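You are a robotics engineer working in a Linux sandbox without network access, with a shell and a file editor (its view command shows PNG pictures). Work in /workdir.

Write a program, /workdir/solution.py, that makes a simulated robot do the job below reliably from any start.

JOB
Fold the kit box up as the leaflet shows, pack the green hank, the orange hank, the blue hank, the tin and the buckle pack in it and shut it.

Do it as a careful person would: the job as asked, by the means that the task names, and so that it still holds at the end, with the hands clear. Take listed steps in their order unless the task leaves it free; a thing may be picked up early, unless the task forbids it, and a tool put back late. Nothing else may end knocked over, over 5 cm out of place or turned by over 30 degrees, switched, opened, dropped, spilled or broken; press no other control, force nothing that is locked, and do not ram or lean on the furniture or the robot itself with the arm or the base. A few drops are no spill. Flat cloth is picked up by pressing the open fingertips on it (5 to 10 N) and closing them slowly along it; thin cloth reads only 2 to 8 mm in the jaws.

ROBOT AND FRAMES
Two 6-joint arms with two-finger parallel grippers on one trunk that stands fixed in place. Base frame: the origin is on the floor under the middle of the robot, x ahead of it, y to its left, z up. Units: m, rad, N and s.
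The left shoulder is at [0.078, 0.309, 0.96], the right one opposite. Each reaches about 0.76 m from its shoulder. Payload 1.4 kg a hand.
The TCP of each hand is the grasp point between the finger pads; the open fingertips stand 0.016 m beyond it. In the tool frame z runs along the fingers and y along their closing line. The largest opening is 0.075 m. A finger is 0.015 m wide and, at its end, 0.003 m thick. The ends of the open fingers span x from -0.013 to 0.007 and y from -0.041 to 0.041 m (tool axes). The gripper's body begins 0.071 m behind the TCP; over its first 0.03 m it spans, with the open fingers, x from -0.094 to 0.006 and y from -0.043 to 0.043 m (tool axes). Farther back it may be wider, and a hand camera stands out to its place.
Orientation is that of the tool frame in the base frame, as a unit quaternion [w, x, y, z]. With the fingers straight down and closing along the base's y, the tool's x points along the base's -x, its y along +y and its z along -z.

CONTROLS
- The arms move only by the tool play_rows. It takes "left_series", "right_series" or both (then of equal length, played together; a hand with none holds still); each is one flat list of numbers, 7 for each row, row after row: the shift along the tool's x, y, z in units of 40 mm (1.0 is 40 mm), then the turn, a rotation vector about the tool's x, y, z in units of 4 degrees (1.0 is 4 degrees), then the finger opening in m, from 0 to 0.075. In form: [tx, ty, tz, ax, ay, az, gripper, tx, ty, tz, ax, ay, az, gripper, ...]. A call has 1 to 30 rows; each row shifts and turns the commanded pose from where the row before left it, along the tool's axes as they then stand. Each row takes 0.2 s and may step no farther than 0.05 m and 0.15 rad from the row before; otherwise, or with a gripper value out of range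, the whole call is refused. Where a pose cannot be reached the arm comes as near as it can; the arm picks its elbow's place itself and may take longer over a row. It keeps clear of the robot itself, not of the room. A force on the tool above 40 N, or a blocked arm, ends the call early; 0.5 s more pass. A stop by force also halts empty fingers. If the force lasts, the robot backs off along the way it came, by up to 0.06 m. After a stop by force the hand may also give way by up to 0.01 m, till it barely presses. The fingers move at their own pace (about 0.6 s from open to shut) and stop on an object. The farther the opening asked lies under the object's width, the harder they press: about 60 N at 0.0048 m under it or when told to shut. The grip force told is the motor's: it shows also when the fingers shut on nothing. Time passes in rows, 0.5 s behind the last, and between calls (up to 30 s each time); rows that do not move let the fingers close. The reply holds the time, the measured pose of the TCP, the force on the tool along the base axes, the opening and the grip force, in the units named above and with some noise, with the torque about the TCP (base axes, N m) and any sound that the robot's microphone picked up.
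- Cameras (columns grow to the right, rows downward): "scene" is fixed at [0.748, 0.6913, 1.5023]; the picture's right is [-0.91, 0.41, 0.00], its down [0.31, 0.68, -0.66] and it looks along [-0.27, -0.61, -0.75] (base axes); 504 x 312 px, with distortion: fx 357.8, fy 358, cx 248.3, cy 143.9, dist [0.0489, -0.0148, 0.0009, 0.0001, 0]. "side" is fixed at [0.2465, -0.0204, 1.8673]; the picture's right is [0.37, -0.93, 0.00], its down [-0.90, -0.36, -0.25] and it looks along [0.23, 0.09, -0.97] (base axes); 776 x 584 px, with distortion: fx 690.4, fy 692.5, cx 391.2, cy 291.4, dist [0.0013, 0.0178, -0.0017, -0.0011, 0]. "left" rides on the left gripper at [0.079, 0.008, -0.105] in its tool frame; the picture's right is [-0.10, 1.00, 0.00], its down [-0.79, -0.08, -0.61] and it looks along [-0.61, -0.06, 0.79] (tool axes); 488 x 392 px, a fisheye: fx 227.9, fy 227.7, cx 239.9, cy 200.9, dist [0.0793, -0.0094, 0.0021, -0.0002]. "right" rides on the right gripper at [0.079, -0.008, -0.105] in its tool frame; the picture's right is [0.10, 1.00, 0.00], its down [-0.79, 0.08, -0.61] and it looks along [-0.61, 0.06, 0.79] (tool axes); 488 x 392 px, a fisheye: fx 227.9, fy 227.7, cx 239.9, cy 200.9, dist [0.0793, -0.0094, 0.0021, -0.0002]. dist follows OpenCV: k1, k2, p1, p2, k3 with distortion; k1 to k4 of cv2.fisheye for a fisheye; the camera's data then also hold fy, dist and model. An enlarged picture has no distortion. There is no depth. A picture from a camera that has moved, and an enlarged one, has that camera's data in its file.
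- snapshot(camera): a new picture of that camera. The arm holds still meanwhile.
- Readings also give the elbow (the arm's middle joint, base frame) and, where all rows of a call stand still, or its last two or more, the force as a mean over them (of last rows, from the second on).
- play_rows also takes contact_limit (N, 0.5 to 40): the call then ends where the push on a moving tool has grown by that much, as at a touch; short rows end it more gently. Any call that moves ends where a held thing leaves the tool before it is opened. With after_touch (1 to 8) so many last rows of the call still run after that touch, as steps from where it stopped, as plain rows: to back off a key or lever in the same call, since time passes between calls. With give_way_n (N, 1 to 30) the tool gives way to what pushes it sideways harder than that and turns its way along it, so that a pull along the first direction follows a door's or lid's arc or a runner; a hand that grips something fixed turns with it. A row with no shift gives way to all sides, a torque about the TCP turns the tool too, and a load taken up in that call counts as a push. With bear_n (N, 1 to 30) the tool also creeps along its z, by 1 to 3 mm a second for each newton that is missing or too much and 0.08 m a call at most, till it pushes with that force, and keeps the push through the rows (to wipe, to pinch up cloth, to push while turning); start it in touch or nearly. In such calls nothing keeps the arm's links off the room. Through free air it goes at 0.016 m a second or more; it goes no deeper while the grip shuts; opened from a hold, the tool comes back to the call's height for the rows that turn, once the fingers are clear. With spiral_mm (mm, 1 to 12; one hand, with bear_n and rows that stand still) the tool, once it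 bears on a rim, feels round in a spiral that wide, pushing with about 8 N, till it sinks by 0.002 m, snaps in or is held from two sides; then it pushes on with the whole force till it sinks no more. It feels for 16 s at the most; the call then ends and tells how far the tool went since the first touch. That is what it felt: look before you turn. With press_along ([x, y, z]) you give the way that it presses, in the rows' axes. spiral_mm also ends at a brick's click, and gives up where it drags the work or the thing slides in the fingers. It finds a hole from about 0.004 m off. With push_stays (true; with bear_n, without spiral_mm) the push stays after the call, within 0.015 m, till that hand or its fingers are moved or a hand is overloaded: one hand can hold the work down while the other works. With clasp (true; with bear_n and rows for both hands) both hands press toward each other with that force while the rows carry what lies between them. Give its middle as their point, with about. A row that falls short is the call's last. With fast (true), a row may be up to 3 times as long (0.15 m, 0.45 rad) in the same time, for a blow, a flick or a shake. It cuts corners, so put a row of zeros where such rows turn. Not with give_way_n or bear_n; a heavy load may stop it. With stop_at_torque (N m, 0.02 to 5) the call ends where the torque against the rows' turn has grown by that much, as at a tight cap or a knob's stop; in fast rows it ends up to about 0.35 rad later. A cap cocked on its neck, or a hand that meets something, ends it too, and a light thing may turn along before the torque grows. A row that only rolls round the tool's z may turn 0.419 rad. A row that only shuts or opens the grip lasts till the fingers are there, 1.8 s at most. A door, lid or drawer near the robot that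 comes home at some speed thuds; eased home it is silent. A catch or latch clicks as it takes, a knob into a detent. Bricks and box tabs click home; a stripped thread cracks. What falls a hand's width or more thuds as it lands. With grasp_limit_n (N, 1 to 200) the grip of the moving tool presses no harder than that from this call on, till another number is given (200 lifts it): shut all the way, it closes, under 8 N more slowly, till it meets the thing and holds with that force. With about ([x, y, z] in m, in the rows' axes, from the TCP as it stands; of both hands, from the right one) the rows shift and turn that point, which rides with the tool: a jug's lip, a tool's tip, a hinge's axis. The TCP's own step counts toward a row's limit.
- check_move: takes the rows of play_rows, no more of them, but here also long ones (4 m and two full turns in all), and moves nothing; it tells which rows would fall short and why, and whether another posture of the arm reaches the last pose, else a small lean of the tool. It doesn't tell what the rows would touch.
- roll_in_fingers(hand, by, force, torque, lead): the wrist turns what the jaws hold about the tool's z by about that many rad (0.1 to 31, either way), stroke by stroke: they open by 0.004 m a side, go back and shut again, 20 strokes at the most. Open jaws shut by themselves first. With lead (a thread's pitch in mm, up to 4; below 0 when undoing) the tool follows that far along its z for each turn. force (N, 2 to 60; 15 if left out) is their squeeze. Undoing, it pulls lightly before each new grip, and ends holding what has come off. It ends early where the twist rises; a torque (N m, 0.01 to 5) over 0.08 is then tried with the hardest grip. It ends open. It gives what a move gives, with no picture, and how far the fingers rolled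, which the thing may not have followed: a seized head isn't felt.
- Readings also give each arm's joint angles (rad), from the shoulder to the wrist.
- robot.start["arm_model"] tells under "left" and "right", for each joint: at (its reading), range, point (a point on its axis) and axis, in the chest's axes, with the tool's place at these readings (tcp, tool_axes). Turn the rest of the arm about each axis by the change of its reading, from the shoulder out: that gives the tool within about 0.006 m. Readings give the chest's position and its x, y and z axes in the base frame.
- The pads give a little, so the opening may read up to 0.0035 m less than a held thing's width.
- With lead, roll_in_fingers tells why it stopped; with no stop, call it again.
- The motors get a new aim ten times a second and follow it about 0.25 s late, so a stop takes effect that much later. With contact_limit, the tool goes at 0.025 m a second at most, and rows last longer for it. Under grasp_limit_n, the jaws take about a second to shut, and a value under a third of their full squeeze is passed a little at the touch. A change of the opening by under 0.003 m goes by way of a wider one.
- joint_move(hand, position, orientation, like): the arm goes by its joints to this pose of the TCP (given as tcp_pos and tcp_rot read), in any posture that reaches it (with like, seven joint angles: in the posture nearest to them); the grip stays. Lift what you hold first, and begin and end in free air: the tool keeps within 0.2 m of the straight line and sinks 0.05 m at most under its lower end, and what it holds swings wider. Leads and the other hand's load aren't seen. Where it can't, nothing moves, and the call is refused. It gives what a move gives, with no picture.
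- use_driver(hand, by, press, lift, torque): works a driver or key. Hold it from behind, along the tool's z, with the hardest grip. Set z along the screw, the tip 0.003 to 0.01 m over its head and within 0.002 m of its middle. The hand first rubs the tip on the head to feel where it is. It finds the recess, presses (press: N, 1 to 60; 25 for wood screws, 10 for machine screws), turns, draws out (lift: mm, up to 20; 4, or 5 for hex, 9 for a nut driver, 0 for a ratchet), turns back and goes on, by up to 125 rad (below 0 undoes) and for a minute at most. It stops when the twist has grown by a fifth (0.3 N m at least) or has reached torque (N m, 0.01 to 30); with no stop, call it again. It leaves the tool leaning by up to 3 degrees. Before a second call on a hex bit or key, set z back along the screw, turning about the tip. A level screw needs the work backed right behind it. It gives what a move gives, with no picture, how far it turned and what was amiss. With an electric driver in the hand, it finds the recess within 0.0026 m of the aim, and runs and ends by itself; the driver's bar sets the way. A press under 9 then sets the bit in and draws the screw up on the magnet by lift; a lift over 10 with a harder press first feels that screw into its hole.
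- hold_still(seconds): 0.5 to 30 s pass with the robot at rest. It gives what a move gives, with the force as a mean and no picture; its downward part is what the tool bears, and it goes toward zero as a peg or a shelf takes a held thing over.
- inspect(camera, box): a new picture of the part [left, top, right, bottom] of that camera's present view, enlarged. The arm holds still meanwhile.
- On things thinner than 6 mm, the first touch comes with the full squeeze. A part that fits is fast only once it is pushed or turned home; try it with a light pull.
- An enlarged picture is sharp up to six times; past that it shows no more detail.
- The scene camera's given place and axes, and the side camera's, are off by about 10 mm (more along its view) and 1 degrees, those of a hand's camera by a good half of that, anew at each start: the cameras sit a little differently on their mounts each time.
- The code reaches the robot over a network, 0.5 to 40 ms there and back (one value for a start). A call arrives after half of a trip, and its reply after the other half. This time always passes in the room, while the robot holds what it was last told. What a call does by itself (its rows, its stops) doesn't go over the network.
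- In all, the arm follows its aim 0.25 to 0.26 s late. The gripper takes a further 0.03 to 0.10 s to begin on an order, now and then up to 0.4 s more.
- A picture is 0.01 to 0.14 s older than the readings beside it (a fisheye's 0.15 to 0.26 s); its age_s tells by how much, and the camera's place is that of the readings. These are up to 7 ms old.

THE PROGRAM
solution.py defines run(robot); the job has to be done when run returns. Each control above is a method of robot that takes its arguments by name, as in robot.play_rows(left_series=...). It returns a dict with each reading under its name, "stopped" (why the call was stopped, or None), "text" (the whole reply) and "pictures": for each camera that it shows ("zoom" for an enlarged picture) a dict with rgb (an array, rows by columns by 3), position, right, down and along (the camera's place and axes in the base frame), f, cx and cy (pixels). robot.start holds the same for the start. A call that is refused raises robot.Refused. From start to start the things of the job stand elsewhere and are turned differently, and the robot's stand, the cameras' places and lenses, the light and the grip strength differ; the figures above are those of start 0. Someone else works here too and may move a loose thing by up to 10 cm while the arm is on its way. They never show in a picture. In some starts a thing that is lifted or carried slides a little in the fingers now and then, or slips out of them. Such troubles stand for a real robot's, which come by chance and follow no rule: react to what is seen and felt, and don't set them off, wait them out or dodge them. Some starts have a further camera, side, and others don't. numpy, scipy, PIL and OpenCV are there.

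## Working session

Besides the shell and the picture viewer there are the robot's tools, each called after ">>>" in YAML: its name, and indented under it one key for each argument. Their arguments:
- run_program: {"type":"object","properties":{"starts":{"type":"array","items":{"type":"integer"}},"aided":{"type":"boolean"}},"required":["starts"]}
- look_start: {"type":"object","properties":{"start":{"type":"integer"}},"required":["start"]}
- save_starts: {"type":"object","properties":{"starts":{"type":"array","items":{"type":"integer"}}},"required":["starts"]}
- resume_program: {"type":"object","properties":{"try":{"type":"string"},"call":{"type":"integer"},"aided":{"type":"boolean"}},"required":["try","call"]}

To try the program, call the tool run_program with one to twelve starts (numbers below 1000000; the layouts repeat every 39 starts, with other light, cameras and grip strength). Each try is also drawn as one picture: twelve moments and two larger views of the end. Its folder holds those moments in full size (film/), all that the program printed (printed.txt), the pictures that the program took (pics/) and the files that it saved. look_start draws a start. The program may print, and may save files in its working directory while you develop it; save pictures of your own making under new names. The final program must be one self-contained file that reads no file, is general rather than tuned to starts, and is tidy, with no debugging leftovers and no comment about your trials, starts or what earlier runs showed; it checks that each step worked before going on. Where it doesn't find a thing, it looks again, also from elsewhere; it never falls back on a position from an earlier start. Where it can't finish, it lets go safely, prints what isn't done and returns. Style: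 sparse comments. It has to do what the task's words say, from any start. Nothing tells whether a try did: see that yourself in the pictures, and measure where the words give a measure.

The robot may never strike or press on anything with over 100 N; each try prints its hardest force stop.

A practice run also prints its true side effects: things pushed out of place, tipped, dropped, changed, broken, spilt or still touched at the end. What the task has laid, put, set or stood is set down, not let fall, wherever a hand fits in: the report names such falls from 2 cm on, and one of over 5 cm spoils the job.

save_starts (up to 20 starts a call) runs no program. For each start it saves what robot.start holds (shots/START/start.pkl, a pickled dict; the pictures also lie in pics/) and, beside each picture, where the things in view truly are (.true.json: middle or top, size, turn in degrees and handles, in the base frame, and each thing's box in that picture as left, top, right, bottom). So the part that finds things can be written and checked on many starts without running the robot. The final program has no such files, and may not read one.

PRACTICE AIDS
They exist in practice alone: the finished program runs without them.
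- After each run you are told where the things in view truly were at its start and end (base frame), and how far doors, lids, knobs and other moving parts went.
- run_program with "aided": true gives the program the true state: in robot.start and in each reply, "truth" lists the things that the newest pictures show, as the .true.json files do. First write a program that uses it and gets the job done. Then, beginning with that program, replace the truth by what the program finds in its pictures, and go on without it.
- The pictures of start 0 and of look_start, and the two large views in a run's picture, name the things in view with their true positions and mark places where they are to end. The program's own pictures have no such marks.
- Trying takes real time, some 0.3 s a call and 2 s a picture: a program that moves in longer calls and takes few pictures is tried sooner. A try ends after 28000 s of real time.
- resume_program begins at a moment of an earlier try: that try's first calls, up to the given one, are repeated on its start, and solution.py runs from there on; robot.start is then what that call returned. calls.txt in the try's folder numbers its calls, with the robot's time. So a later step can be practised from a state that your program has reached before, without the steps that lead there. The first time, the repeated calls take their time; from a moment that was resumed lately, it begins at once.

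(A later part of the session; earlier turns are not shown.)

```bash
cd /workdir; cat src/d_rig.py src/c_x_scene.py
```

```text
# An aim for a hand: the TCP's true pose, the opening, and the force and torque that the tool is to exert.
Key = namedtuple("Key", "p R width push", defaults=(None, np.zeros(6)))
STIFFNESS = np.array([80, 80, 80, 10, 10, 10.0])
FRICTION_LAG = np.array([0.005, 0.014, 0.009, 0.006, 0.008, 0.008])
DOWN = axes(-EZ, EY)
TABLE_TOP = (np.eye(3), EZ * (TABLE - 0.5), np.array([2, 2, 0.5]))
TRUNK = [(np.eye(3), np.array([0, 0, 0.86]), np.array([0.158, 0.45, 0.06]))]
TRUNK += [(np.eye(3), np.array([0.06, y, 1]), np.array([0.075, 0.06, 0.12])) for y in (-0.3, 0.3)]
TRUNK += [(np.eye(3), np.array([0, 0, 0.96]), np.array([0.158, 0.18, 0.05]))]
FOREARM, FINGERS = 7, 6


def other(hand):
    return HANDS[hand == "left"]


def raised(key, height):
    return Key(key.p + EZ * height, key.R, key.width)


def led(lead, step):
    """The lead that overcomes the joints' friction after a step."""
    return np.clip(lead + 3 * step, -FRICTION_LAG, FRICTION_LAG)


def between(a, b, step=0.06):
    return np.linspace(a, b, int(abs(b - a).max() / step) + 2)


def sphere_gap(ours, theirs):
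    """The least gap between two sets of spheres, at any of their poses."""
    (a, r), (b, s) = ours, theirs
    return (cdist(a.reshape(-1, 3), b.reshape(-1, 3)) - np.tile(r, len(a))[:, None] - np.tile(s, len(b))).min()


class Rig:
    """Moves the arms along joint paths, leading the soft joints by their friction and by the force wanted."""

    def __init__(self, robot):
        self.robot = robot
        chest = np.array(robot.start["chest position"])
        self.arms = {h: Arm(robot.start["arm_model"][h], chest) for h in HANDS}
        self.world = World(self.arms)
        self.q, self.furniture, self.loose, self.astray, self.laden = {}, [], {}, set(), set()
        self.clicked = False
        self.note(robot.start)
        self.aim = dict(self.q)
        self.lead, self.bend, self.push = ({h: np.zeros(6) for h in HANDS} for _ in range(3))
        self.width = {h: min(OPEN, robot.start[h + "_width"]) for h in HANDS}

    def note(self, reply):
        self.reply = reply
        self.clicked |= any(line.startswith("heard") and "click" in line for line in reply.get("text", "").split("\n"))
        for h in HANDS:
            R = Rotation.from_quat(np.roll(reply[h + "_tcp_rot"], -1)).as_matrix()
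            self.q[h] = self.arms[h].refine(reply[h + "_tcp_pos"], R, np.array(reply[h + "_joint angles"])[JOINTS])

    def pose(self, hand):
        return self.world.tool(hand, self.q[hand])

    def tip(self, hand):
        p, R = self.pose(hand)
        return p + R[:, 2] * TIP

    def opening(self, hand):
        return self.reply[hand + "_width"]

    def view(self, hand):
        picture = self.robot.snapshot(camera=hand)["pictures"][hand]
        p, R = self.arms[hand].fk(self.q[hand])
        far = other(hand)
        centres, radii = self.arms[far].spheres(self.q[far] + self.world.errors(far)[:6], self.opening(far))
        held = self.tip(hand) + np.outer((-0.025, 0, 0.025)[:3 * (hand in self.laden)], R[:, 0]) - R[:, 2] * 0.01
        return {**picture, "hand": hand, "q": self.q[hand], "mount": R.T @ (picture["position"] - p),
                "arm": (np.vstack([centres[0], held]), np.r_[radii + 0.006, [0.028] * len(held)]),
                "opening": self.opening(hand),
                "axes": R.T @ np.c_[picture["right"], picture["down"], picture["along"]]}

    def sent(self, hand):
        return self.aim[hand] + self.lead[hand] + self.bend[hand]

    def bending(self, hand, q, push):
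        return self.arms[hand].jacobian(q)[2].T @ push / STIFFNESS if push.any() else np.zeros(6)

    def series(self, hand, Q, widths):
        poses = [self.arms[hand].fk(q) for q in Q]
        return np.array([[*(R.T @ (b - a) / 0.04), *(logm(R.T @ B) / rad(4)), np.clip(w, 0, OPEN)]
                         for (a, R), (b, B), w in zip(poses, poses[1:], widths)]).round(5)

    def send(self, sent, widths, **options):
        """Plays the steps between these joint aims, split where they are too long for a row."""
        scale = 3 if options.get("fast") else 1
        while len(next(iter(widths.values()))):
            rows = {h: self.series(h, sent[h][:31], widths[h]) for h in sent}
            long = np.flatnonzero(np.any([(norm(r[:, :3], axis=1) > 1.24 * scale) |
                                          (norm(r[:, 3:6], axis=1) > 2.13 * scale) for r in rows.values()], 0))
            if len(long):
                sent = {h: np.insert(Q, long + 1, (Q[long] + Q[long + 1]) / 2, 0) for h, Q in sent.items()}
                widths = {h: np.insert(w, long, w[long]) for h, w in widths.items()}
                continue
            try:
                self.note(self.robot.play_rows(**{h + "_series": r.ravel().tolist() for h, r in rows.items()}, **options))
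            except self.robot.Refused as refusal:
                self.halt(rows, Stopped(refusal))
            if self.reply["stopped"]:
                self.halt(HANDS, Stopped(self.reply["stopped"]))
            if "short" in self.reply["text"]:
                self.halt(rows, Short("an arm fell short of its aim"))
            sent, widths = {h: Q[30:] for h, Q in sent.items()}, {h: w[30:] for h, w in widths.items()}

    def halt(self, hands, why):
        log("WHY", [l for l in self.reply["text"].split("\n") if not l.startswith(("left", "right", "chest", "t:")) or "short" in l])
        for h in hands:
            self.aim[h] = self.q[h]
            self.lead[h], self.bend[h], self.push[h] = np.zeros((3, 6))
            self.astray.add(h)
        raise why

    def miss(self, hand):
        """How far the tool stands from its aim."""
        return norm(self.arms[hand].fk(self.aim[hand])[0] - self.arms[hand].fk(self.q[hand])[0])

    def realign(self, hand):
        """After a stop the arm's command is unknown; a joint move in free air sets it anew."""
        p, R = self.arms[hand].fk(self.sent(hand))
        with suppress(self.robot.Refused):
            self.note(self.robot.joint_move(hand=hand, position=p.tolist(), like=np.insert(self.q[hand], 2, 0).tolist(),
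                                            orientation=np.roll(Rotation.from_matrix(R).as_quat(), 1).tolist()))
            self.astray.discard(hand)

    def play(self, paths, **options):
        """Plays each hand's rows of joint angles, opening and push."""
        count = max(map(len, paths.values()))
        sent, widths = {}, {}
        for h, path in paths.items():
            path = path + path[-1:] * (count - len(path))
            sent[h], widths[h] = [self.sent(h)], np.array([row[1] for row in path], float)
            for q, self.width[h], self.push[h] in path:
                self.lead[h] = led(self.lead[h], q - self.aim[h])
                self.aim[h], self.bend[h] = q, self.bending(h, q, self.push[h])
                sent[h].append(self.sent(h))
        self.send({h: np.array(Q) for h, Q in sent.items()}, widths, **options)

    def line(self, hand, keys, speed=0.12, spin=0.5):
        """Rows along straight pieces through the keys."""
        q, width, push, rows = self.aim[hand], self.width[hand], self.push[hand], []
        p, R = self.world.tool(hand, q)
        for key in keys:
            twist, before, after = logm(key.R @ R.T), width, width if key.width is None else key.width
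            seconds = max(norm(key.p - p) / speed, norm(twist) / spin, norm(key.push - push) / 25)
            n = max(1, round(seconds / 0.2 + 0.3))
            for s in np.arange(1, n + 1) / n:
                q = self.world.readings(hand, p + (key.p - p) * s, expm(twist * s) @ R, q)
                wanted = before + (after - before) * s
                if s == 1 or min(abs(wanted - width), abs(wanted - after)) > 0.0032:
                    width = wanted
                rows.append((q, width, push + (key.push - push) * s))
            p, R, push = key.p, key.R, key.push
        return rows

    def steps(self, hand, keys):
        """One row for each key."""
        q, rows = self.aim[hand], []
        for key in keys:
            q = self.world.readings(hand, key.p, key.R, q)
            rows.append((q, key.width, key.push))
        return rows

    def move(self, hand, keys, speed=0.12, spin=0.5, rest=0, **options):
        rows = self.line(hand, keys, speed, spin)
        self.play({hand: rows + rows[-1:] * rest}, **options)

    def let_go(self, hand):
        """Eases a hand's push and lifts it straight up."""
        here = Key(*self.world.tool(hand, self.aim[hand]))
        self.move(hand, [here, raised(here, 0.07)], 0.2, rest=2)

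    def settle(self, hand, tolerance=0.0015):
        """Trims the lead until the arm, in free air, stands at its aim."""
        for _ in range(2):
            if self.miss(hand) < tolerance:
                return
            before, miss, lead = self.sent(hand), self.aim[hand] - self.q[hand], self.lead[hand]
            trimmed = np.where(miss * lead > 0, lead + 0.8 * miss, np.sign(miss) * FRICTION_LAG * 0.8)
            self.lead[hand] = np.where(abs(miss) < 0.0012, lead, trimmed).clip(-2 * FRICTION_LAG, 2 * FRICTION_LAG)
            self.send({hand: np.array([before, self.sent(hand)])}, {hand: np.array([self.width[hand]])})

    def obstacles(self):
        return [TABLE_TOP, *self.furniture, *self.loose.values()]

    def clearance(self, hand, Q, width, blocks):
        centres, radii = self.arms[hand].spheres(Q + self.world.errors(hand)[:6], width, hand in self.laden)
        return np.c_[each_gap(blocks, centres, radii), gaps(TRUNK, centres[:, FOREARM:], radii[FOREARM:]) + 0.015]

    def apart(self, left, right, widths=(OPEN, OPEN)):
        """The gap between the arms at each pair of joint angles."""
        (a, r), (b, s) = self.arms["left"].spheres(left, widths[0]), self.arms["right"].spheres(right, widths[1])
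        return (norm(a[:, :, None] - b[:, None], axis=3) - r[:, None] - s).min((1, 2))

    def solve(self, hand, key):
        q = self.arms[hand].ik(key.p, key.R)[0][0] - self.world.errors(hand)[:6]
        return self.world.readings(hand, key.p, key.R, q)

    def parked(self, hand):
        side = 1 if hand == "left" else -1
        return Key(np.array([0.33, side * 0.32, TABLE + 0.23]), turn(EY, -15) @ DOWN)

    def lifted(self, hand, q):
        """The postures in reach that hold the hand higher."""
        p, R = self.arms[hand].fk(q)
        shifts = [EZ * z - R[:, 2] * z / 2 for z in (0.03, 0.06, 0.1)] + [EZ * 0.02 - R[:, 2] * 0.1]
        Q, room = self.arms[hand].ik(p + shifts, [R] * 4)
        return list(Q[room > 0.02])

    def route(self, hand, goal, width, alone):
        """The shortest clear way to these joint angles, as a chain of postures."""
        start, blocks, far = self.aim[hand], self.obstacles() + slabs(self.world.places()), other(hand)

        def lifted(q):
            return [[]] + [[above] for above in self.lifted(hand, q)]

        def cost(chain):
            return sum(abs(b - a).max() + 0.1 for a, b in zip(chain, chain[1:]))

        def clearance(Q):
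            gap, poses = self.clearance(hand, Q, width, blocks), {hand: Q, far: self.aim[far]}
            return np.c_[gap, self.apart(poses["left"], poses["right"], (width, width))] if alone else gap

        park = self.solve(hand, self.parked(hand))
        middles = [[], [(start + goal) / 4 + park / 2], [np.r_[park[:5], (start[5] + goal[5]) / 2]], [park]]
        chains = [[start, *a, *m, *b, goal] for a in lifted(start) for m in middles for b in lifted(goal)]
        ends = clearance(np.array([start, goal]))
        best = -1, None
        for chain in sorted(chains, key=cost):
            Q = np.vstack([between(a, b) for a, b in zip(chain, chain[1:])])
            kept = (ends - 0.003 + 0.05 * abs(Q[:, None] - [start, goal]).max(2)[..., None]).min(1)
            slack = (clearance(Q) - np.minimum(kept, kept.min(1, keepdims=True).clip(0.014, 0.035))).min()
            if slack >= 0:
                return chain
            best = max(best, (slack, chain), key=lambda pair: pair[0])
        if best[0] < -0.02:
            raise Trouble(f"no clear way for the {hand} hand")
        return best[1]

    def pace(self, hand, chain, speed):
        rows = []
        for a, b in zip(chain, chain[1:]):
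            steps = self.series(hand, np.linspace(a, b, 9), np.zeros(8))
            n = max(norm(steps[:, :3], axis=1).max(), norm(steps[:, 3:6], axis=1).max() / 2) * 8 / speed
            rows += list(np.linspace(a, b, int(n) + 2)[1:])
        return rows

    def in_reach(self, timed, skip=0):
        """Whether the robot, which keeps clear of itself, would follow these joint paths, apart from their first rows."""
        rows = {}
        for h, Q in timed.items():
            leads = list(itertools.accumulate(np.diff([self.aim[h], *Q], axis=0), led, initial=self.lead[h]))
            picks = np.linspace(0, len(Q) - 1, min(len(Q), 30)).round().astype(int)
            sent = np.vstack([self.sent(h), (Q + leads[1:])[picks]])
            rows[h + "_series"] = self.series(h, sent, [self.width[h]] * 30).ravel().tolist()
        try:
            text = self.robot.check_move(**rows)["text"]
        except self.robot.Refused:
            return True
        if "short" in text: log("check", skip, text[:300])
        return all(int(row) <= skip for row in re.findall(r"short: row (?:\d+, )*(\d+)", text))

    def allows(self, hand, keys):
        """Whether the robot would follow these keys, coming from the parking places."""
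        timed = {h: list(np.linspace(self.aim[h], self.solve(h, self.parked(h)), 4)[1:]) for h in HANDS}
        Q = [q + self.bending(hand, q, key.push) for key in keys for q in [self.solve(hand, key)]]
        timed[hand] += [*np.linspace(timed[hand][-1], [Q[0], *self.lifted(hand, Q[0])][-1], 4)[1:], *Q]
        timed[other(hand)] += timed[other(hand)][-1:] * (3 + len(Q))
        return self.in_reach({h: np.array(way) for h, way in timed.items()}, 6)

    def vet(self, hand, keys):
        """Makes sure, before anything is touched, that the robot will follow these keys."""
        Q = [q + self.bending(hand, q, push) for q, _, push in self.steps(hand, keys)]
        if not self.in_reach({hand: np.array(Q)}):
            raise Barred("the robot is in its own way")

    def travel(self, goals, speed, checked=True):
        """Takes the hands to these keys, together or one behind the other; tells whether there was a way."""
        for h in sorted(self.astray & set(goals)):
            self.realign(h)
        widths = {h: self.width[h] if h not in goals or goals[h].width is None else goals[h].width for h in HANDS}
        ways = {h: [self.aim[h]] for h in HANDS}
        for h, key in goals.items():
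            chain = self.route(h, self.solve(h, key), max(widths[h], self.width[h]), len(goals) == 1)
            ways[h] = self.pace(h, chain, speed)
        for wait, first in [(0, "left"), *itertools.product((3, 6, 12, 30) * (len(goals) - 1), HANDS)]:
            late = other(first)
            timed = {first: ways[first], late: [self.aim[late]] * min(wait, len(ways[first])) + ways[late]}
            count = max(map(len, timed.values()))
            timed = {h: np.array(Q + Q[-1:] * (count + 2 - len(Q))) for h, Q in timed.items()}
            gap = self.apart(*(timed[h] + self.bend[h] for h in HANDS), [widths[h] for h in HANDS])
            clear = len(goals) == 1 or gap.min() > min(0.02, gap[0] - 0.004, gap[-1] - 0.004)
            if clear and (not checked or self.in_reach({h: timed[h] for h in goals})):
                paths = {h: [(q, widths[h], np.zeros(6)) for q in timed[h]] for h in goals}
                try:
                    self.play(paths, fast=speed > 1, **({} if self.laden else {"grasp_limit_n": 200}))
                except Short:
                    return False
                for h in goals:
                    if self.miss(h) > 0.014:
                        self.realign(h)
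                return True
        return False

    def go(self, goals, speed=1.6):
        """Takes the hands through free air to these keys, if need be by way of their parking places."""
        for h in goals:
            if self.push[h].any():
                self.let_go(h)
        if self.travel(goals, speed):
            return
        log("detour", list(goals))
        waiting = list(goals)
        for checked in (True, True, False):
            waiting = [h for h in waiting if not self.travel({h: self.parked(h)}, speed, checked)]
        if not self.travel(goals, speed):
            raise Barred("the robot is in its own way")

    def rate(self, hand, keys, blocks, beside=None):
        """The true and the sent joint angles for these keys, and their margin to limits and obstacles (1 is ample)."""
        arm, e = self.arms[hand], self.world.errors(hand)
        true, room = arm.ik([k.p - e[10:13] for k in keys], [k.R for k in keys])
        if room.min() < -0.05:
            return None, room.min() - 1
        bend = np.array([self.bending(hand, q, k.push) for q, k in zip(true, keys)])
        sent = true - e[:6] + bend
        room = min(room.min() + 0.05, (sent - arm.limits[:, 0]).min(), (arm.limits[:, 1] - sent).min())
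        width = max(k.width or 0 for k in keys)
        centres, radii = arm.spheres(true, width)
        gap = min(gaps(blocks, centres[:, :-FINGERS - 2], radii[:-FINGERS - 2]).min(),
                  gaps(self.furniture, centres, radii).min())
        Q = np.stack([true, sent])
        centres, radii = arm.spheres(Q, width)
        gap = min(gap, gaps(TRUNK, centres[:, FOREARM:], radii[FOREARM:]).min() - 0.007)
        for mine, theirs in zip(Q, () if beside is None else beside):
            order = 1 if hand == "left" else -1
            gap = min(gap, self.apart(*(mine, theirs)[::order], (min(width, 0.05), 0)[::order]).min() - 0.012)
        return Q, min((room - 0.04) / 0.2, gap / 0.02, 1)


# Length, width and height of the things to pack.
THINGS = {"green hank": mm([93, 28, 20]), "orange hank": mm([93, 28, 20]), "blue hank": mm([93, 28, 20]),
          "tin": mm([41, 41, 18]), "buckle pack": mm([52, 36, 18])}
LEAFLET, LEAFLET_LEAN = mm([410, 290]), 25
Place = namedtuple("Place", "score xy yaw")


def hues(image):
    """For each coloured thing, where a balanced picture shows its colour."""
    r, g, b = np.moveaxis(image + 0.01, 2, 0)
    return {"green hank": (g > 0.97 * r) & (g > 1.2 * b) & (g < 0.55), "blue hank": (b > 1.35 * r) & (b > 1.25 * g),
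            "orange hank": (r > 1.55 * g) & (g > 1.45 * b), "buckle pack": (r > 1.6 * g) & (g < 1.3 * b)}


def board(foot):
    """The leaflet as a block, from the place of its foot."""
    R = turn(EZ, foot.yaw) @ turn(EY, LEAFLET_LEAN)
    return R, np.r_[foot.xy, TABLE] + R @ [0.02, 0, LEAFLET[1] / 2], np.r_[0.02, LEAFLET / 2]


def veil(camera, block, margin):
    """The pixels that a block hides."""
    R, middle, half = block
    corners = np.array(list(itertools.product((-1, 1), repeat=3))) * (half + margin) @ R.T + middle
    points = np.vstack([np.linspace(a, b, 6) for a, b in itertools.combinations(corners, 2)])
    pixels = project(camera, points[unit(points - camera["position"]) @ camera["along"] > 0.1])
    mask = np.zeros(camera["rgb"].shape[:2], np.uint8)
    if len(pixels) > 2:
        cv2.fillConvexPoly(mask, cv2.convexHull(pixels.clip(-9999, 9999).astype(np.int32)), 1)
    return mask


def past_fingers(camera, image):
    """The pixels that the camera's own hand leaves free."""
    spheres = hand_spheres(camera.get("opening", OPEN))
    spheres = spheres[spheres[:, 0] < 0]
    near = uncovered(placed(camera, camera["mount"], camera["axes"]), spheres[:, :3], spheres[:, 3] * 1.7 + 0.002) == 0
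    dark = (image.mean(2) < 0.62) & (np.ptp(image, axis=2) < 0.1) & ~hues(image)["green hank"]
    return 1 - cv2.dilate((near & dark).astype(np.uint8), np.ones((9, 9), np.uint8))


class Chart:
    """Hand pictures redrawn from above on a level plane; rows run along x."""

    def __init__(self, cameras, bounds, cell, height, blocks=()):
        self.low, self.cell = np.array(bounds[0]), cell
        self.x, self.y = (np.arange(low, high, cell) for low, high in zip(*bounds))
        self.points = np.dstack(np.meshgrid(self.x, self.y, TABLE + height, indexing="ij"))
        self.images, self.seen = [], []
        for camera in cameras:
            image = balanced(camera)
            clear = uncovered(camera, *camera["arm"]) & past_fingers(camera, image)
            for block in blocks:
                clear &= 1 - veil(camera, block, 0.012)
            rays, pixels = unit(self.points - camera["position"]), project(camera, self.points)
            self.images.append(sample(image, pixels))
            self.seen.append((sample(clear * np.float32(1), pixels) > 0.9) & (rays @ camera["along"] > 0.55))
            self.seen[-1] = self.seen[-1] * np.float32(rays[..., 2] ** 2)

    def mean(self, feature):
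        """A feature's mean over the pictures that show each cell, the steep views counting most."""
        return sum(feature(image) * seen for image, seen in zip(self.images, self.seen)) / (sum(self.seen) + 0.02)

    def cells(self, points):
        return (np.asarray(points)[..., :2] - self.low) / self.cell

    def covered(self, places, margin):
        """The cells under the card, and within a margin of it."""
        mask = np.zeros(self.points.shape[:2], np.uint8)
        for name, (R, t) in places.items():
            cv2.fillPoly(mask, [self.cells(RINGS[name] @ R.T + t)[:, ::-1].round().astype(np.int32)], 1)
        return cv2.distanceTransform(1 - mask, cv2.DIST_L2, 3) * self.cell <= margin

    def match(self, labels, pattern, reach, yaws):
        """The places at which a pattern, given as weights at points in its own frame, fits best for each yaw."""
        steps = np.arange(-int(reach / self.cell), int(reach / self.cell) + 1) * self.cell
        grid, found = np.dstack(np.meshgrid(steps, steps, indexing="ij")), []
        for yaw in yaws:
            kernel = pattern(grid @ turn(EZ, yaw)[:2, :2]).astype(np.float32)
            scores = cv2.filter2D(labels.astype(np.float32), -1, kernel, borderType=cv2.BORDER_CONSTANT)
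            i, j = np.unravel_index(scores.argmax(), scores.shape)
            found.append(Place(scores[i, j] / kernel[kernel > 0].sum(), np.array([self.x[i], self.y[j]]), yaw))
        return sorted(found, key=lambda place: -place.score)


def find_card(cameras, angles, yaws):
    """The likely places of the box, best first."""
    plan = Chart([], [(-0.4, -0.4), (0.4, 0.4)], 0.004, 0)
    shape = plan.covered(fold(angles), 0) * np.float32(1.5) - 0.5 * plan.covered(fold(angles), 0.025)
    chart = Chart(cameras, WORKTOP - [(0.06, 0), (0, 0)], 0.006, CARD)
    return chart.match(chart.mean(card_map), lambda p: sample(shape.astype(np.float32), plan.cells(p)[..., ::-1]),
                       0.38, yaws)


def find_table(cameras, places):
    """The table's front right and back left corners: the first steps in colour that run all along it."""
    chart, bounds = Chart(cameras, WORKTOP, 0.003, 0), WORKTOP.copy()
    seen = (sum(chart.seen) > 0.1) & ~chart.covered(places, 0.02)

    def edge(axis, band, places, order):
        def step(image):
            image = cv2.GaussianBlur(image, (0, 0), 1)
            return abs(np.roll(image, 2, axis) - np.roll(image, -2, axis)).max(2) / (image.max(2) + 0.05)

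        steps = cv2.dilate(np.moveaxis(chart.mean(step), axis, 0), np.ones((3, 1), np.uint8))[:, band]
        known = np.moveaxis(seen, axis, 0)[:, band]
        strength = np.array([np.percentile(row[k], 20) if k.sum() > 50 else 0 for row, k in zip(steps, known)])
        for i in order:
            if strength[i] > 0.05 and strength[i] >= strength[max(0, i - 3):i + 4].max():
                return places[i]
        return places[order[-1]]

    band = (chart.x > 0.34) & (chart.x < 0.75)
    bounds[0, 1] = edge(1, band, chart.y, np.flatnonzero(chart.y < -0.35)[:2:-1])
    bounds[1, 1] = edge(1, band, chart.y, np.flatnonzero(chart.y > 0.35)[:-3])
    band = (chart.y > bounds[0, 1]) & (chart.y < bounds[1, 1])
    bounds[0, 0] = edge(0, band, chart.x, np.flatnonzero(chart.x < 0.42)[:2:-1])
    return bounds


def find_leaflet(cameras, table, places):
    """The place of the leaflet's foot: a thin dark line on the table, with drawings of the card behind it."""
    chart = Chart(cameras, [(0.42, table[0, 1] + 0.03), (1.0, table[1, 1] - 0.03)], 0.003, 0)

    def line(image):
        light = cv2.GaussianBlur(image.mean(2), (0, 0), 1)
        before = np.roll(light, 6, 0)
        return ((np.minimum(before, np.roll(light, -4, 0)) - light) * 8 * (before > 0.7)).clip(0, 1)

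    def pattern(p):
        return (abs(p[..., 0]) < 0.004) * np.sign(LEAFLET[0] / 2 - abs(p[..., 1])) * (abs(p[..., 1]) < 0.25)

    free = ~chart.covered(places, 0.012)
    drawn = (chart.mean(lambda image: card_map(image) > 0) > 0.6) & free
    near = cv2.distanceTransform((~drawn).astype(np.uint8), cv2.DIST_L2, 3) * chart.cell < 0.13
    return chart.match(chart.mean(line) * (free & near), pattern, 0.25, np.arange(-30, 31, 2))[0]


def find_thing(cameras, name, bounds, blocks, others, floor):
    """The place of a thing: by its colour, or for the tin by its lid's rim and label, apart from the others."""
    length, width, height = THINGS[name]
    if name == "tin":
        return find_rim(Chart(cameras, bounds, 0.002, floor + height, blocks), width / 2, others)

    def pattern(p):
        along, across = abs(p[..., 0]), abs(p[..., 1])
        if "hank" in name:
            beyond = np.hypot(np.maximum(along - (length - width) / 2, 0), across) - width / 2
            return (beyond < 0) * (along > 0.013) - 0.5 * (beyond > 0.002) * (beyond < 0.012)
        beyond = np.maximum(along - length / 2, across - width / 2)
        return (beyond < 0) - 0.5 * (beyond > 0.002) * (beyond < 0.012)

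    chart = Chart(cameras, bounds, 0.002, floor + 0.55 * height, blocks)
    labels = chart.mean(lambda image: hues(image)[name] * 1.25 - 0.25)
    best = chart.match(labels, pattern, 0.06, range(0, 180, 15))[0]
    return chart.match(labels, pattern, 0.06, best.yaw + np.arange(-9, 10, 3))[0]


def disc(size):
    return cv2.getStructuringElement(cv2.MORPH_ELLIPSE, (size, size))


def find_rim(chart, radius, others):
    ways = rad(np.arange(0, 360, 15))
    ways = np.c_[np.cos(ways), np.sin(ways)]

    def rim(image):
        light = cv2.GaussianBlur(image.mean(2), (0, 0), 0.6)
        slope, shifts = np.dstack(np.gradient(light)), (ways * radius / chart.cell).round().astype(int)
        grey = (np.ptp(image, axis=2) < 0.12) & (light > 0.35)
        fits = [np.roll((abs(slope @ way) - abs(slope @ (way[::-1] * [1, -1])) / 2).clip(-0.02, 0.04), -shift, (0, 1))
                for way, shift in zip(ways, shifts)]
        cord = sum(mask for name, mask in hues(image).items() if "hank" in name)
        plain = (cv2.blur(grey * np.float32(1), (13, 13)) > 0.8) & (cv2.blur(cord.astype(np.float32), (19, 19)) < 0.08)
        filled = cv2.morphologyEx(light, cv2.MORPH_CLOSE, disc(3))
        label = (cv2.morphologyEx(filled, cv2.MORPH_TOPHAT, disc(11)) / (filled + 0.05) / 0.15).clip(0, 1) * grey
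        return (np.mean(fits, 0) / 0.075 + 1.1 * cv2.filter2D(label, -1, disc(15) / disc(15).sum())) * plain

    chart.seen = [cv2.erode(seen, np.ones((15, 15), np.uint8)) for seen in chart.seen]
    free = gaps(others, chart.points.reshape(-1, 1, 3), radius / 2).reshape(chart.points.shape[:2]) > 0
    return chart.match(chart.mean(rim) * free, lambda p: norm(p, axis=2) < 0.003, 0.004, [0])[0]
```

```bash
cd /workdir; cat src/g_job.py
```

```text
# Views of the table for the left hand, mirrored for the right: place, turn inward, pitch and roll.
SURVEY = [((0.33, 0.32, 0.98), 0, 0, 0), ((0.41, 0.28, 1.0), 10, 38, 0), ((0.38, 0.2, 0.98), 40, 8, 0)]
SECOND_SURVEY = [((0.27, 0.3, 0.93), -20, 0, 0), ((0.44, 0.3, 0.96), -15, 22, 0), ((0.36, 0.16, 1.0), 10, 20, 0)]
CLOSE_VIEWS = [((0.46, 0.17, 0.86), 0, 28, 17), ((0.42, 0.16, 0.84), 75, 6, -17)]
# Where the things go in the box (mm), their length along its y.
SLOTS = {"tin": [(56, -30)], "buckle pack": [(53, 34)]}
LEAST_HELD = 0.012
TIN_LAST = sorted(THINGS, key=lambda name: name == "tin")
HANK_SLOTS = [(-62, 4), (-25, 4), (12, 4)]


def lump(name, place, floor=0.0):
    return turn(EZ, place.yaw), np.r_[place.xy, TABLE + floor + THINGS[name][2] / 2], THINGS[name] / 2


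class Job(Folder):
    def __init__(self, robot):
        super().__init__(robot)
        self.leaflet, self.home, self.barred, self.tight = [], None, [], False
        self.things, self.packed, self.stocked = {}, {}, False
        self.moves_left = dict.fromkeys(THINGS, 3)

    def tour(self, stations, shift=np.zeros(3)):
        """Pictures from both hands at these stations."""
        views = []
        for place, yaw, pitch, roll in stations:
            goals = {h: Key(np.array(place) * [1, s, 1] + shift,
                            turn(EZ, -s * yaw) @ expm(rad([s * roll, -pitch, 0])) @ DOWN, OPEN)
                     for h, s in zip(HANDS, (1, -1))}
            with suppress(Trouble):
                self.go(goals)
            views += [self.view(h) for h in HANDS]
        return views

    def cameras(self, views):
        return [self.world.camera(view)[0] for view in views]

    def locate_box(self, views, yaws):
        """Finds the box anywhere on the table; tells whether the pictures bear it out."""
        world, results = self.world, []
        places = find_card(self.cameras(views), world.angles(), yaws)
        turned = [place for place in places if abs(wrap(rad(place.yaw - places[0].yaw))) > 2]
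        start = world.x, world.P
        for place in places[:1] + turned[:1]:
            world.x, world.P = start[0].copy(), start[1].copy()
            world.put([*place.xy, rad(place.yaw)], 0.02, 4)
            results.append((np.mean([world.fit(view) for view in views]), world.x, world.P))
        matched, *state = max(results, key=lambda result: result[0])
        world.x, world.P = state if matched > 0.55 else start
        self.seen(views[-1], matched)
        return matched > 0.55

    def survey(self):
        views = []
        for stations in (SURVEY, SECOND_SURVEY):
            new = self.tour(stations)
            for view in new:
                self.world.see_fingertips(view)
            views += new
            if self.locate_box(views, range(0, 360, 4)):
                break
        else:
            raise Trouble("the box was not found")
        cameras = self.cameras(views)
        self.world.table = find_table(cameras, self.world.places())
        foot = find_leaflet(cameras, self.world.table, self.world.places())
        self.leaflet = [board(foot)] if foot.score > 0.25 else []
        (_, right), (_, left) = self.world.table
        self.furniture = self.leaflet + [(np.eye(3), np.array([0.5, y, 0]), np.array([1, 0.5, height])) for y, height in
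                                         ((right - 0.5, 2), (left + 0.51, TABLE + 0.15), (left + 0.58, TABLE + 0.3))]
        if not all([self.spot(name, cameras) for name in TIN_LAST]):
            cameras += self.cameras(self.tour(SECOND_SURVEY))
            for name in TIN_LAST:
                self.spot(name, cameras)
        self.home = self.best_place()
        log("table", self.world.table.ravel(), "leaflet", foot.xy, foot.yaw, "home", self.home, [(n[:4], round(float(p.score), 2), *p.xy.round(3).tolist()) for n, p in self.things.items()])

    def floor(self, xy):
        """The height of the card, if any, that a thing at this place lies on."""
        places = {name: place for name, place in self.world.places().items() if name in ("base", "back wall", "lid")}
        return max(0, 1 - cast(places, np.r_[xy, TABLE + 1], np.r_[xy, TABLE][None])[1][0])

    def spot(self, name, cameras, near=None, floors=(0,)):
        """Looks for a thing near a place or all over the table, and notes where it lies."""
        bounds = self.world.table + [(0, 0.02), (0, -0.02)] if near is None else near[:2] + np.array([[-0.15], [0.15]])
        others = [block for other_name, block in self.loose.items() if other_name != name]
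        places = [(find_thing(cameras, name, bounds, self.leaflet, others, floor), floor) for floor in floors]
        place = max((place._replace(score=place.score - 10 * max(0, abs(self.floor(place.xy) - floor) - 0.01))
                     for place, floor in places), key=lambda place: place.score)
        log("spot", name, round(float(place.score), 2), place.xy, place.yaw)
        expected = near is not None and norm(place.xy - near[:2]) < 0.015
        if place.score < (0.7 if name == "tin" else 0.45) - 0.12 * expected:
            return False
        if name in self.things:
            place = place._replace(yaw=place.yaw + 180 * round((self.things[name].yaw - place.yaw) / 180))
        self.things[name], self.loose[name] = place, lump(name, place, self.floor(place.xy))
        return True

    def outlines(self, places):
        """Points round the card as it stands now, with the box at each of these places."""
        outline = np.vstack([RINGS[name] @ R.T + t for name, (R, t) in fold(self.world.angles()).items()])
        return np.array([outline @ expm(EZ * yaw).T + (x, y, TABLE) for x, y, yaw in places])

    def passing(self, goal):
        """Whether each loose thing is in the way as the box slides to this place, and its gap at the end."""
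        near = each_gap(self.loose.values(), self.outlines(np.linspace(self.world.place(), goal, 7)), 0)[:, 1:]
        return near.min(0) < np.minimum(0.005, near[0] - 0.002), near[-1]

    def best_place(self):
        """Where the box is best worked on: in reach of both arms, on the table and clear of the rest."""
        now = self.world.place()
        straight = np.pi * round(now[2] / np.pi)
        inset, margin = (0.08, 0.012) if self.tight else (0.112, 0.03)

        def awkward(place):
            miss = (place - [0.41, -0.04 * np.cos(straight), straight]) / [0.03, 0.05, rad(10)]
            tried = sum((abs(place - barred) < (0.014, 0.05, rad(8))).all() for barred in self.barred)
            inward = max(0, self.world.table[0, 0] + inset - place[0]) / 0.002
            return miss @ miss + inward + max(0, place[0] - 0.415) / 0.008 + 5 * tried

        best = np.inf, now
        grid = itertools.product(np.arange(0.33, 0.465, 0.005), np.arange(-0.12, 0.125, 0.02), rad(np.arange(-12, 13, 3)))
        for place in sorted(np.array(list(grid)) + [0, 0, straight], key=awkward):
            if awkward(place) > best[0]:
                break
            cost = awkward(place) + max(0, margin - gaps(self.leaflet, self.outlines([place]), 0)[0]) / 0.001
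            if cost < best[0]:
                for name, hit, gap in zip(self.loose, *self.passing(place)):
                    cost += (3 if self.moves_left[name] else 12) if hit else max(0, 0.035 - gap) / 0.025
                best = min(best, (cost, place), key=lambda entry: entry[0])
        return best[1]

    def handles(self):
        """The ways to pinch a standing wall, each with its cost."""
        def side(name, y, flip, lean):
            (R, t), s = self.world.places()[name], np.sign(PANELS[name].pivot[0])
            tool = self.world.frame()[0] @ turn(EX, lean) @ axes(-EZ, flip * EX)
            return fingertip(R @ mm([s * 133, y, 1.5]) + t, tool, 0.04)

        def inner(x, flip, lean, slope):
            return self.lift_keys(x, flip, lean, slope)[1]._replace(width=np.interp(slope, (52, 64), (0.066, OPEN)))

        found = [(abs(y) / 100 + abs(lean) / 40, partial(side, name, y, flip, lean))
                 for name in SIDES if self.angle(name) > 65
                 for y in (0, -35, 35) for flip in (1, -1) for lean in (0, -20, 20)]
        if self.angle("front wall") < 15 and self.bent() > 21:
            found += [(0.5 + abs(x) / 100 + abs(lean) / 40 + slope / 100, partial(inner, x, flip, lean, slope))
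                      for x in (0, -45, 45) for flip in (1, -1) for lean in (0, -15, 15, -28, 28) for slope in (52, 64)]
        return found

    def slide_keys(self, handle, goal):
        (R, t), grip, keys = self.world.frame(), handle(), []
        for place in np.linspace(self.world.place(), goal, 4):
            B, b = self.world.frame(place)
            keys.append(Key(B @ R.T @ (grip.p - t) + b, B @ R.T @ grip.R, 0.0))
        last = keys[-1]._replace(width=grip.width)
        return [backed(grip, 0.055), grip, *keys, last, backed(last, 0.055)]

    def slide(self):
        """Pinches a standing wall and slides the box by it to its working place."""
        now = self.world.place()
        plans = [Plan(cost + 4 * (1 - share), hand, partial(self.slide_keys, handle, now + share * (self.home - now)))
                 for cost, handle in self.handles() for hand in HANDS for share in (1, 0.5)]
        plan = self.choose(plans, self.obstacles(), "a wall to move the box by")
        hand = plan.hand
        log("slide", hand, plan.cost, plan.keys.args[0].args, plan.keys.args[1])
        self.go({hand: plan.keys()[0], other(hand): self.parked(other(hand))})
        self.check(hand)
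        keys, t = plan.keys(), self.world.frame()[1]
        with self.touching(hand):
            self.move(hand, keys[1:3], 0.08, rest=4, grasp_limit_n=40)
            if self.opening(hand) > 0.001:
                p, A = self.pose(hand)
                self.move(hand, keys[3:6], 0.08, 0.3, rest=1)
                self.settle(hand, 0.004)
                self.trace("slid", hand)
                q, B = self.pose(hand)
                spin = logm(B @ A.T)[2]
                self.world.put([*(q + expm(EZ * spin) @ (t - p))[:2], self.world.place()[2] + spin], 0.008, 3)
                self.move(hand, [keys[6], *keys[6:]], 0.1, rest=2)
            else:
                self.shunned += self.chosen
                self.move(hand, [keys[1], keys[1], keys[0]], 0.1, rest=2)
        for name in (*FRONT[1:], *SIDES):
            self.world.unsettle(name, 4 if self.angle(name) > 3 else 0)
        self.look(hand)
        self.trace("placed", hand)

    def off_place(self):
        """How far the box is from its working place; 1 is near enough."""
        return (abs(self.world.place() - self.home) / (0.009, 0.025, rad(4))).max()

    def make_way(self):
        """Sets aside what the box would push along; where there is no room for that, the box goes elsewhere."""
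        while names := [name for name, hit in zip(self.loose, self.passing(self.home)[0]) if hit and self.moves_left[name]]:
            self.moves_left[names[0]] -= 1
            self.set_aside(names[0])
            if not self.moves_left[names[0]]:
                self.home = self.best_place()

    def centre(self, slack):
        if self.off_place() > slack * (1 + 2 * (self.angle("lid") > 20)) and self.handles():
            self.lift_hands()
            self.make_way()
            for _ in range(3):
                self.slide()
                if self.off_place() <= 1:
                    break

    def lift_hands(self):
        for hand in HANDS:
            if self.push[hand].any():
                self.let_go(hand)

    def leave(self):
        self.free_hands()
        with suppress(Trouble):
            self.go({hand: self.parked(hand) for hand in HANDS})

    def recover(self):
        """Frees both hands and finds the box anew."""
        self.free_hands()
        self.laden.clear()
        for name, angle in self.world.angles().items():
            self.world.unsettle(name, 8 if angle > 5 else 2)
        yaws = deg(self.world.place()[2]) + np.arange(-60, 61, 4)
        if not any(self.locate_box(self.tour(stations), yaws) for stations in (SURVEY[::2], SECOND_SURVEY)):
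            raise Lost("the box was not found again")

    def move_home(self):
        """Chooses another working place."""
        if self.off_place() <= 1:
            self.tight = not self.tight
            self.barred.append(self.world.place())
        self.home = self.best_place()

    def achieve(self, what, done, act, tries, slack=2.5):
        """Repeats a step until the box shows that it is done."""
        self.shunned, self.barred, self.chosen, bars = [], [], [], 0
        while tries > 0 and not done():
            before, last, self.chosen = self.world.x[BOX + 3:].copy(), self.chosen, []
            tries -= 1
            try:
                self.centre(slack)
                act()
            except Moved:
                self.shunned += last * bool((self.world.x[BOX + 3:] - before).min() < -rad(15))
                continue
            except Barred as why:
                log("TROUBLE", what, why)
                self.shunned += self.chosen * 2
                tries, bars = tries + 0.7, bars + 1
                if bars % 5 == 0:
                    self.move_home()
                    slack = 1
            except OutOfReach as why:
                log("TROUBLE", what, why)
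                self.move_home()
                slack = 1
            except Trouble as why:
                log("TROUBLE", what, why)
                self.recover()
            if (self.world.x[BOX + 3:] - before).max() < rad(8):
                self.shunned += self.chosen
        if not done():
            raise Trouble(f"could not {what}")

    def calibrate(self):
        x, y, yaw = self.world.place()
        for view in self.tour(CLOSE_VIEWS, np.array([min(0, x - 0.41), y + 0.07 * np.cos(yaw), 0])):
            self.world.see_fingertips(view)
            self.world.fit(view)

    def raise_wall(self, name, enough, goal):
        """Lifts a flat wall until it can be pushed, and folds it so far over that it springs back to its place."""
        folds = []

        def act():
            if self.angle(name) < 20:
                return self.lift_edge(name)
            last = folds[-1] + np.clip((enough + 3 - self.angle(name)) / 0.6, 3, 14) if folds else goal
            felt = self.overfold(name, min(last, goal + 4 if name in SIDES else 176),
                                 10 if name in WINGS and not folds else 25, name in SIDES)
            folds.append(max(felt, goal - 4) if name in SIDES else last)

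        self.achieve(f"raise the {name}", lambda: self.angle(name) > enough - 2 * max(0, len(folds) - 1), act, 18, 1.7)
        self.trace("KEEP " + name, None)

    def fold_ear(self, name):
        side = PANELS[name].parent

        def act():
            if self.angle(side) < 20:
                self.lift_edge(side)
            elif self.sags(side):
                self.overfold(side, 151, 25, True)
            elif self.angle(name) < 18:
                self.twist_ear(name)
            else:
                self.sweep_ear(name)

        self.achieve(f"fold the {name} in", lambda: self.angle(name) > 86, act, 12)
        self.trace("KEEP " + name, None)

    def bend_inner_wall(self):
        strokes = []

        def act():
            if len(strokes) > 3:
                self.centre(2.5)
            strokes.append("inner wall" if self.bent() > 6 else "wall top")
            self.lift_edge(strokes[-1])

        self.calibrate()
        self.achieve("bend the inner wall", lambda: self.bent() > 33 - len(strokes), act, 12, np.inf)
        self.trace("KEEP bent", None)

    def raise_sides(self):
        for name in SIDES[::-1 if np.cos(self.home[2]) > 0 else 1]:
            self.raise_wall(name, 85, 151)

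    def fold_ears(self):
        for name in EARS:
            self.fold_ear(name)
        self.world.fix(EARS[2:], 96)

    def close_front(self):
        nudged, rebend = set(), itertools.cycle((False, True))

        def act():
            # An ear of a side that leans out stands in the way of the inner wall.
            leaning = [name for name in SIDES if self.angle(name) < 85 and name not in nudged]
            if leaning:
                self.overfold(leaning[0], 100, 3)
                nudged.add(leaning[0])
            elif self.angle("front wall") < 24:
                self.lift_front()
                self.trace("KEEP lifted", None)
            else:
                self.roll_front(next(rebend) and self.bent() > 70)
                nudged.clear()

        self.clicked = False
        self.achieve("close the front wall", lambda: self.clicked and self.angle("front wall") > 80, act, 12)
        self.world.fix((*FRONT, *SIDES, *EARS[:2]), 89.5)
        self.trace("KEEP tray", None)

    def fold_lid(self):
        jams = []

        def risen():
            return self.angle("back wall") + self.angle("lid") > 13 and (len(jams) > 2 or not any(jams[-1:]))

        def act():
            # An ear that has come out again jams the back wall.
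            ear = min(EARS[2:], key=self.angle)
            if self.angle(ear) < 82:
                return self.sweep_ear(ear)
            hand, flat = self.raise_lid()
            jams.append(not flat)
            if not risen():
                self.go({hand: self.overlook(hand, 80, 140), other(hand): self.parked(other(hand))})
                for ear in EARS[2:]:
                    self.world.fixed.discard(ear)
                    self.measure(hand, ear, 30, 116)

        for name in WINGS:
            self.raise_wall(name, 89, 168)
        self.raise_wall("flap", 47, 94)
        self.achieve("raise the lid", risen, act, 9, 1.7)
        self.world.fix(EARS[2:], 96)
        self.trace("KEEP raised", None)

    def grip_key(self, name, point, yaw, flip, pitch, shift, skew=0, roll=0):
        """The open fingers down to the floor on both sides of a thing that lies at this point."""
        R = turn(EZ, yaw + skew) @ turn(EX, roll) @ turn(EY, pitch) @ axes(-EZ, flip * EY)
        width = min(OPEN, THINGS[name][1] + 0.026 + abs(skew) / 3000)
        return fingertip(point + turn(EZ, yaw) @ [shift, 0, 0.002 + width / 2 * abs(np.sin(rad(roll)))], R, width)

    def pick_keys(self, name, spin, *style):
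        place = self.things[name]
        grip = self.grip_key(name, np.r_[place.xy, TABLE + self.floor(place.xy)], place.yaw + spin, *style)
        return [raised(backed(grip, 0.06), 0.06), grip, backed(grip, 0.06), raised(backed(grip, 0.02), 0.04)]

    def put_keys(self, name, slot, spin, *style):
        grip = self.grip_key(name, self.at(*slot, 2), deg(self.world.place()[2]) + spin, *style)
        grip = grip._replace(width=THINGS[name][1] + 0.011)
        return [raised(grip, 0.09), grip]

    def pick_plans(self, name):
        tin, hank = name == "tin", "hank" in name
        for style in itertools.product(range(0, 180, 30) if tin else (0,), (1, -1), (0, -15, 15, -28, 28, -38, 38, -45, 45),
                                       (0, -0.018, 0.018) if hank else (0,), (0,) if tin else (0, -15, 15, -30, 30),
                                       (0, -8, 8, -15, 15)):
            pitch, shift, skew, roll = style[2:]
            cost = abs(pitch) / 30 + abs(shift) / 0.02 + (skew / 20) ** 2 + (roll / 11) ** 2
            yield from (Plan(cost, hand, partial(self.pick_keys, name, *style)) for hand in HANDS)

    def best_put(self, name, slots, hand, flip, pitch, shift):
        """The best way to set down a thing that is held so; the hand may stand a little straighter than it did."""
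        hank = "hank" in name
        puts = [Plan(i / 10 + abs(np.cos(rad(spin))) + abs(turned) / 12 + eased / (8 if hank else 16), hand,
                     partial(self.put_keys, name, slot, spin + turned, flip, pitch - np.sign(pitch) * eased, shift))
                for i, slot in enumerate(slots) for spin in range(90, 450, 180 if hank else 90)
                for turned in ((0, -8, 8) if hank else (0, -20, 20)) for eased in (0, 12, 24)[:3 - hank] if eased <= abs(pitch)]
        return next(self.ranked(puts, self.blocks("base", *SIDES, *EARS)), (None,))[0]

    def carry_plans(self, name, slots):
        """The best way to pick a thing up that lets the same hand set it down in one of these slots."""
        places, best, best_put = self.world.places(), (np.inf, None, None), cache(partial(self.best_put, name, slots))
        others = [block for other_name, block in self.loose.items() if other_name != name]
        walls = others + slabs({n: place for n, place in places.items() if n not in ("base", "back wall", "lid")})
        for pick, _ in self.ranked(self.pick_plans(name), [TABLE_TOP, *others, *slabs(places)]):
            if pick.cost > best[0]:
                break
            grip, put = pick.keys()[1], best_put(pick.hand, *pick.keys.args[2:5])
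            fingers = hand_spheres(grip.width)[-FINGERS:]
            crowding = max(0, 0.006 - gaps(walls, (grip.p + fingers[:, :3] @ grip.R.T)[None], fingers[:, 3])[0])
            if put:
                best = min(best, (pick.cost + put.cost + crowding / 0.004, pick, put), key=lambda entry: entry[0])
        if best[1] is None:
            del self.things[name]
            raise OutOfReach(f"no way to reach the {name}")
        put = self.adopt(best[2])
        self.chosen.pop()
        return self.adopt(best[1]), put

    def search(self, name):
        views = []
        for stations in (SURVEY, SECOND_SURVEY):
            views += self.tour(stations)
            self.look(views[-1]["hand"], views[-1])
            if self.spot(name, self.cameras(views), None, (0, 0.025, 0.05)):
                return
        self.forget(name)
        raise Trouble(f"the {name} was not found")

    def forget(self, name):
        self.things.pop(name, None)
        self.loose.pop(name, None)

    def in_tray(self, name):
        """Whether a thing lies within the tray's walls."""
        (R, t), (B, middle, half) = self.world.frame(), self.loose[name]
        reach = half[:2] if name == "tin" else abs((R.T @ B)[:2, :2]) @ half[:2]
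        log("in tray", name, (R.T @ (middle - t) * 1000).round(), reach * 1000)
        return (abs((R.T @ (middle - t))[:2] - mm([0, 2])) + reach < mm([106, 82])).all()

    def set_down(self, hand, key):
        held = key._replace(width=0.0)
        self.move(hand, [raised(held, 0.04)], 0.1, rest=1)
        self.settle(hand, 0.003)
        self.move(hand, landing(held, 3), 0.08, rest=2)
        self.trace("down", hand)
        self.move(hand, [key, key, key, raised(key, 0.03), raised(key, 0.11)], 0.1, rest=2)
        self.laden.discard(hand)

    def pick_up(self, name, pick):
        """Looks at a thing from above, grips and lifts it; gives the key of the grip."""
        hand, before = pick.hand, self.things[name]
        goals = {hand: pick.keys()[0], other(hand): self.parked(other(hand))}
        self.go(goals)
        if not self.spot(name, self.cameras([self.view(hand)]), before.xy, {0, round(self.floor(before.xy), 2)}):
            self.search(name)
            self.go(goals)
        if norm(self.things[name].xy - before.xy) > 0.02 or abs(self.things[name].yaw - before.yaw) > 20:
            raise Moved(f"the {name} has moved")
        _, grip, above, lifted = pick.keys()
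        self.move(hand, [above, backed(grip, 0.028)], rest=1)
        self.settle(hand, 0.003)
        self.move(hand, landing(grip, 1.5), 0.08, rest=1)
        self.move(hand, [grip._replace(width=0.0)], rest=6, grasp_limit_n=22)
        for _ in range(5):
            if self.reply[hand + "_grip_force"] < 13:
                self.wait(0.5)
        self.trace("grip", hand)
        if not LEAST_HELD < self.opening(hand) < THINGS[name][1] + 0.01:
            self.move(hand, [grip, grip, grip, above], rest=2)
            raise Moved(f"the {name} was missed")
        self.forget(name)
        self.laden.add(hand)
        self.move(hand, [lifted._replace(width=0.0)], 0.1)
        self.still_held(hand, name)
        return grip

    def still_held(self, hand, name):
        if self.opening(hand) < LEAST_HELD:
            self.laden.discard(hand)
            raise Moved(f"the {name} has slipped out")

    def fetch(self, name, slots):
        """Takes a thing to one of these slots, or back to where it lay if that fails; gives its slot and turn."""
        if name not in self.things:
            self.search(name)
        pick, put = self.carry_plans(name, slots)
        hand = pick.hand
        log("pack", name, hand, round(pick.cost, 2), pick.keys.args[1:], round(put.cost, 2), put.keys.args[1:])
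        grip = self.pick_up(name, pick)
        try:
            self.go({hand: put.keys()[0]._replace(width=0.0)}, 1)
            self.check(hand)
        except Trouble:
            if self.opening(hand) > LEAST_HELD:
                self.go({hand: raised(grip, 0.06)._replace(width=0.0)}, 1)
                self.set_down(hand, grip)
            raise
        self.trace("carried", hand)
        self.still_held(hand, name)
        self.set_down(hand, put.keys()[1])
        self.world.loosen(0.004, 1.5)
        return put.keys.args[1:3]

    def set_aside(self, name):
        """Takes a thing out of the box's way, to a free place on the table."""
        (R, t), (low, high) = self.world.frame(), self.world.table
        shifts = np.array(list(itertools.product(np.arange(-0.2, 0.21, 0.02), repeat=2)))
        spots = np.c_[self.loose[name][1][:2] + shifts, np.full(len(shifts), TABLE)]
        card = self.outlines(np.linspace(self.world.place(), self.home, 5)).reshape(-1, 3)
        others = [block for other_name, block in self.loose.items() if other_name != name]
        room = np.min([cdist(spots, card).min(1) - 0.02, gaps(others + self.leaflet, spots[:, None], 0),
                       (spots[:, :2] - low).min(1) - 0.015, (high - spots[:, :2]).min(1) - 0.015], 0)
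        room[cast(self.world.places(), t + EZ, spots)[0] >= 0] = 0
        costs = norm(shifts, axis=1) / 0.1 + np.maximum(0, 0.09 - room) / 0.008 + np.maximum(0, spots[:, 0] - 0.55) / 0.03
        slots = [tuple(((spots[i] - t) @ R)[:2] * 1000) for i in costs.argsort()[:8] if room[i] > 0.045]
        if slots:
            slot, spin = self.fetch(name, slots)
            self.things[name] = Place(1, self.at(*slot, 0)[:2], deg(self.world.place()[2]) + spin)
            self.loose[name] = lump(name, self.things[name])

    def take_stock(self):
        """Looks into the tray; a thing that does not show there is sought on the table before it counts as covered."""
        views, missing = [], set(THINGS)
        for hand in sorted(HANDS, key=lambda hand: norm(self.pose(hand)[0] - self.at(0, 0, 0))):
            self.go({hand: self.overlook(hand, 0, 160), other(hand): self.parked(other(hand))})
            views.append(self.look(hand))
            missing -= {name for name in TIN_LAST if self.spot(name, self.cameras(views), self.at(0, 0, 0), (CARD,))
                        and self.in_tray(name)}
            if not missing:
                break
        for name in missing:
            with suppress(Trouble):
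                self.search(name)
        for name in THINGS:
            if name in missing and name in self.loose and not self.in_tray(name):
                del self.packed[name]
            else:
                self.forget(name)
        self.stocked = len(self.packed) == len(THINGS)

    def pack(self):
        tries = dict.fromkeys(THINGS, 0)

        def act():
            missing = [name for name in THINGS if name not in self.packed]
            if not missing:
                return self.take_stock()
            name = min(missing, key=lambda name: tries[name] // 5)
            tries[name] += 1
            slots = [slot for slot in SLOTS.get(name, HANK_SLOTS) if slot not in self.packed.values()]
            self.packed[name] = self.fetch(name, slots)[0]
            self.trace("KEEP " + name, None)

        self.lift_hands()
        self.achieve("pack the things", lambda: self.stocked, act, 30, 3)
        self.trace("KEEP packed", None)

    def shut(self):
        self.achieve("shut the lid", lambda: self.angle("back wall") + self.angle("lid") > 171, self.shut_lid, 5, 1.7)


def run(robot):
    job = Job(robot)
    steps = [("find the box", job.survey), ("bend the inner wall", job.bend_inner_wall),
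             ("raise the sides", job.raise_sides), ("fold the ears in", job.fold_ears),
             ("close the front wall", job.close_front), ("fold the wings and the flap", job.fold_lid),
             ("pack the things", job.pack), ("shut the lid", job.shut)]
    for i, (_, step) in enumerate(steps):
        try:
            step()
        except Exception as why:
            print(f"Not done: {', '.join(what for what, _ in steps[i:])} ({why}).")
            break
    else:
        print("The box is folded, packed and shut.")
    job.leave()
```

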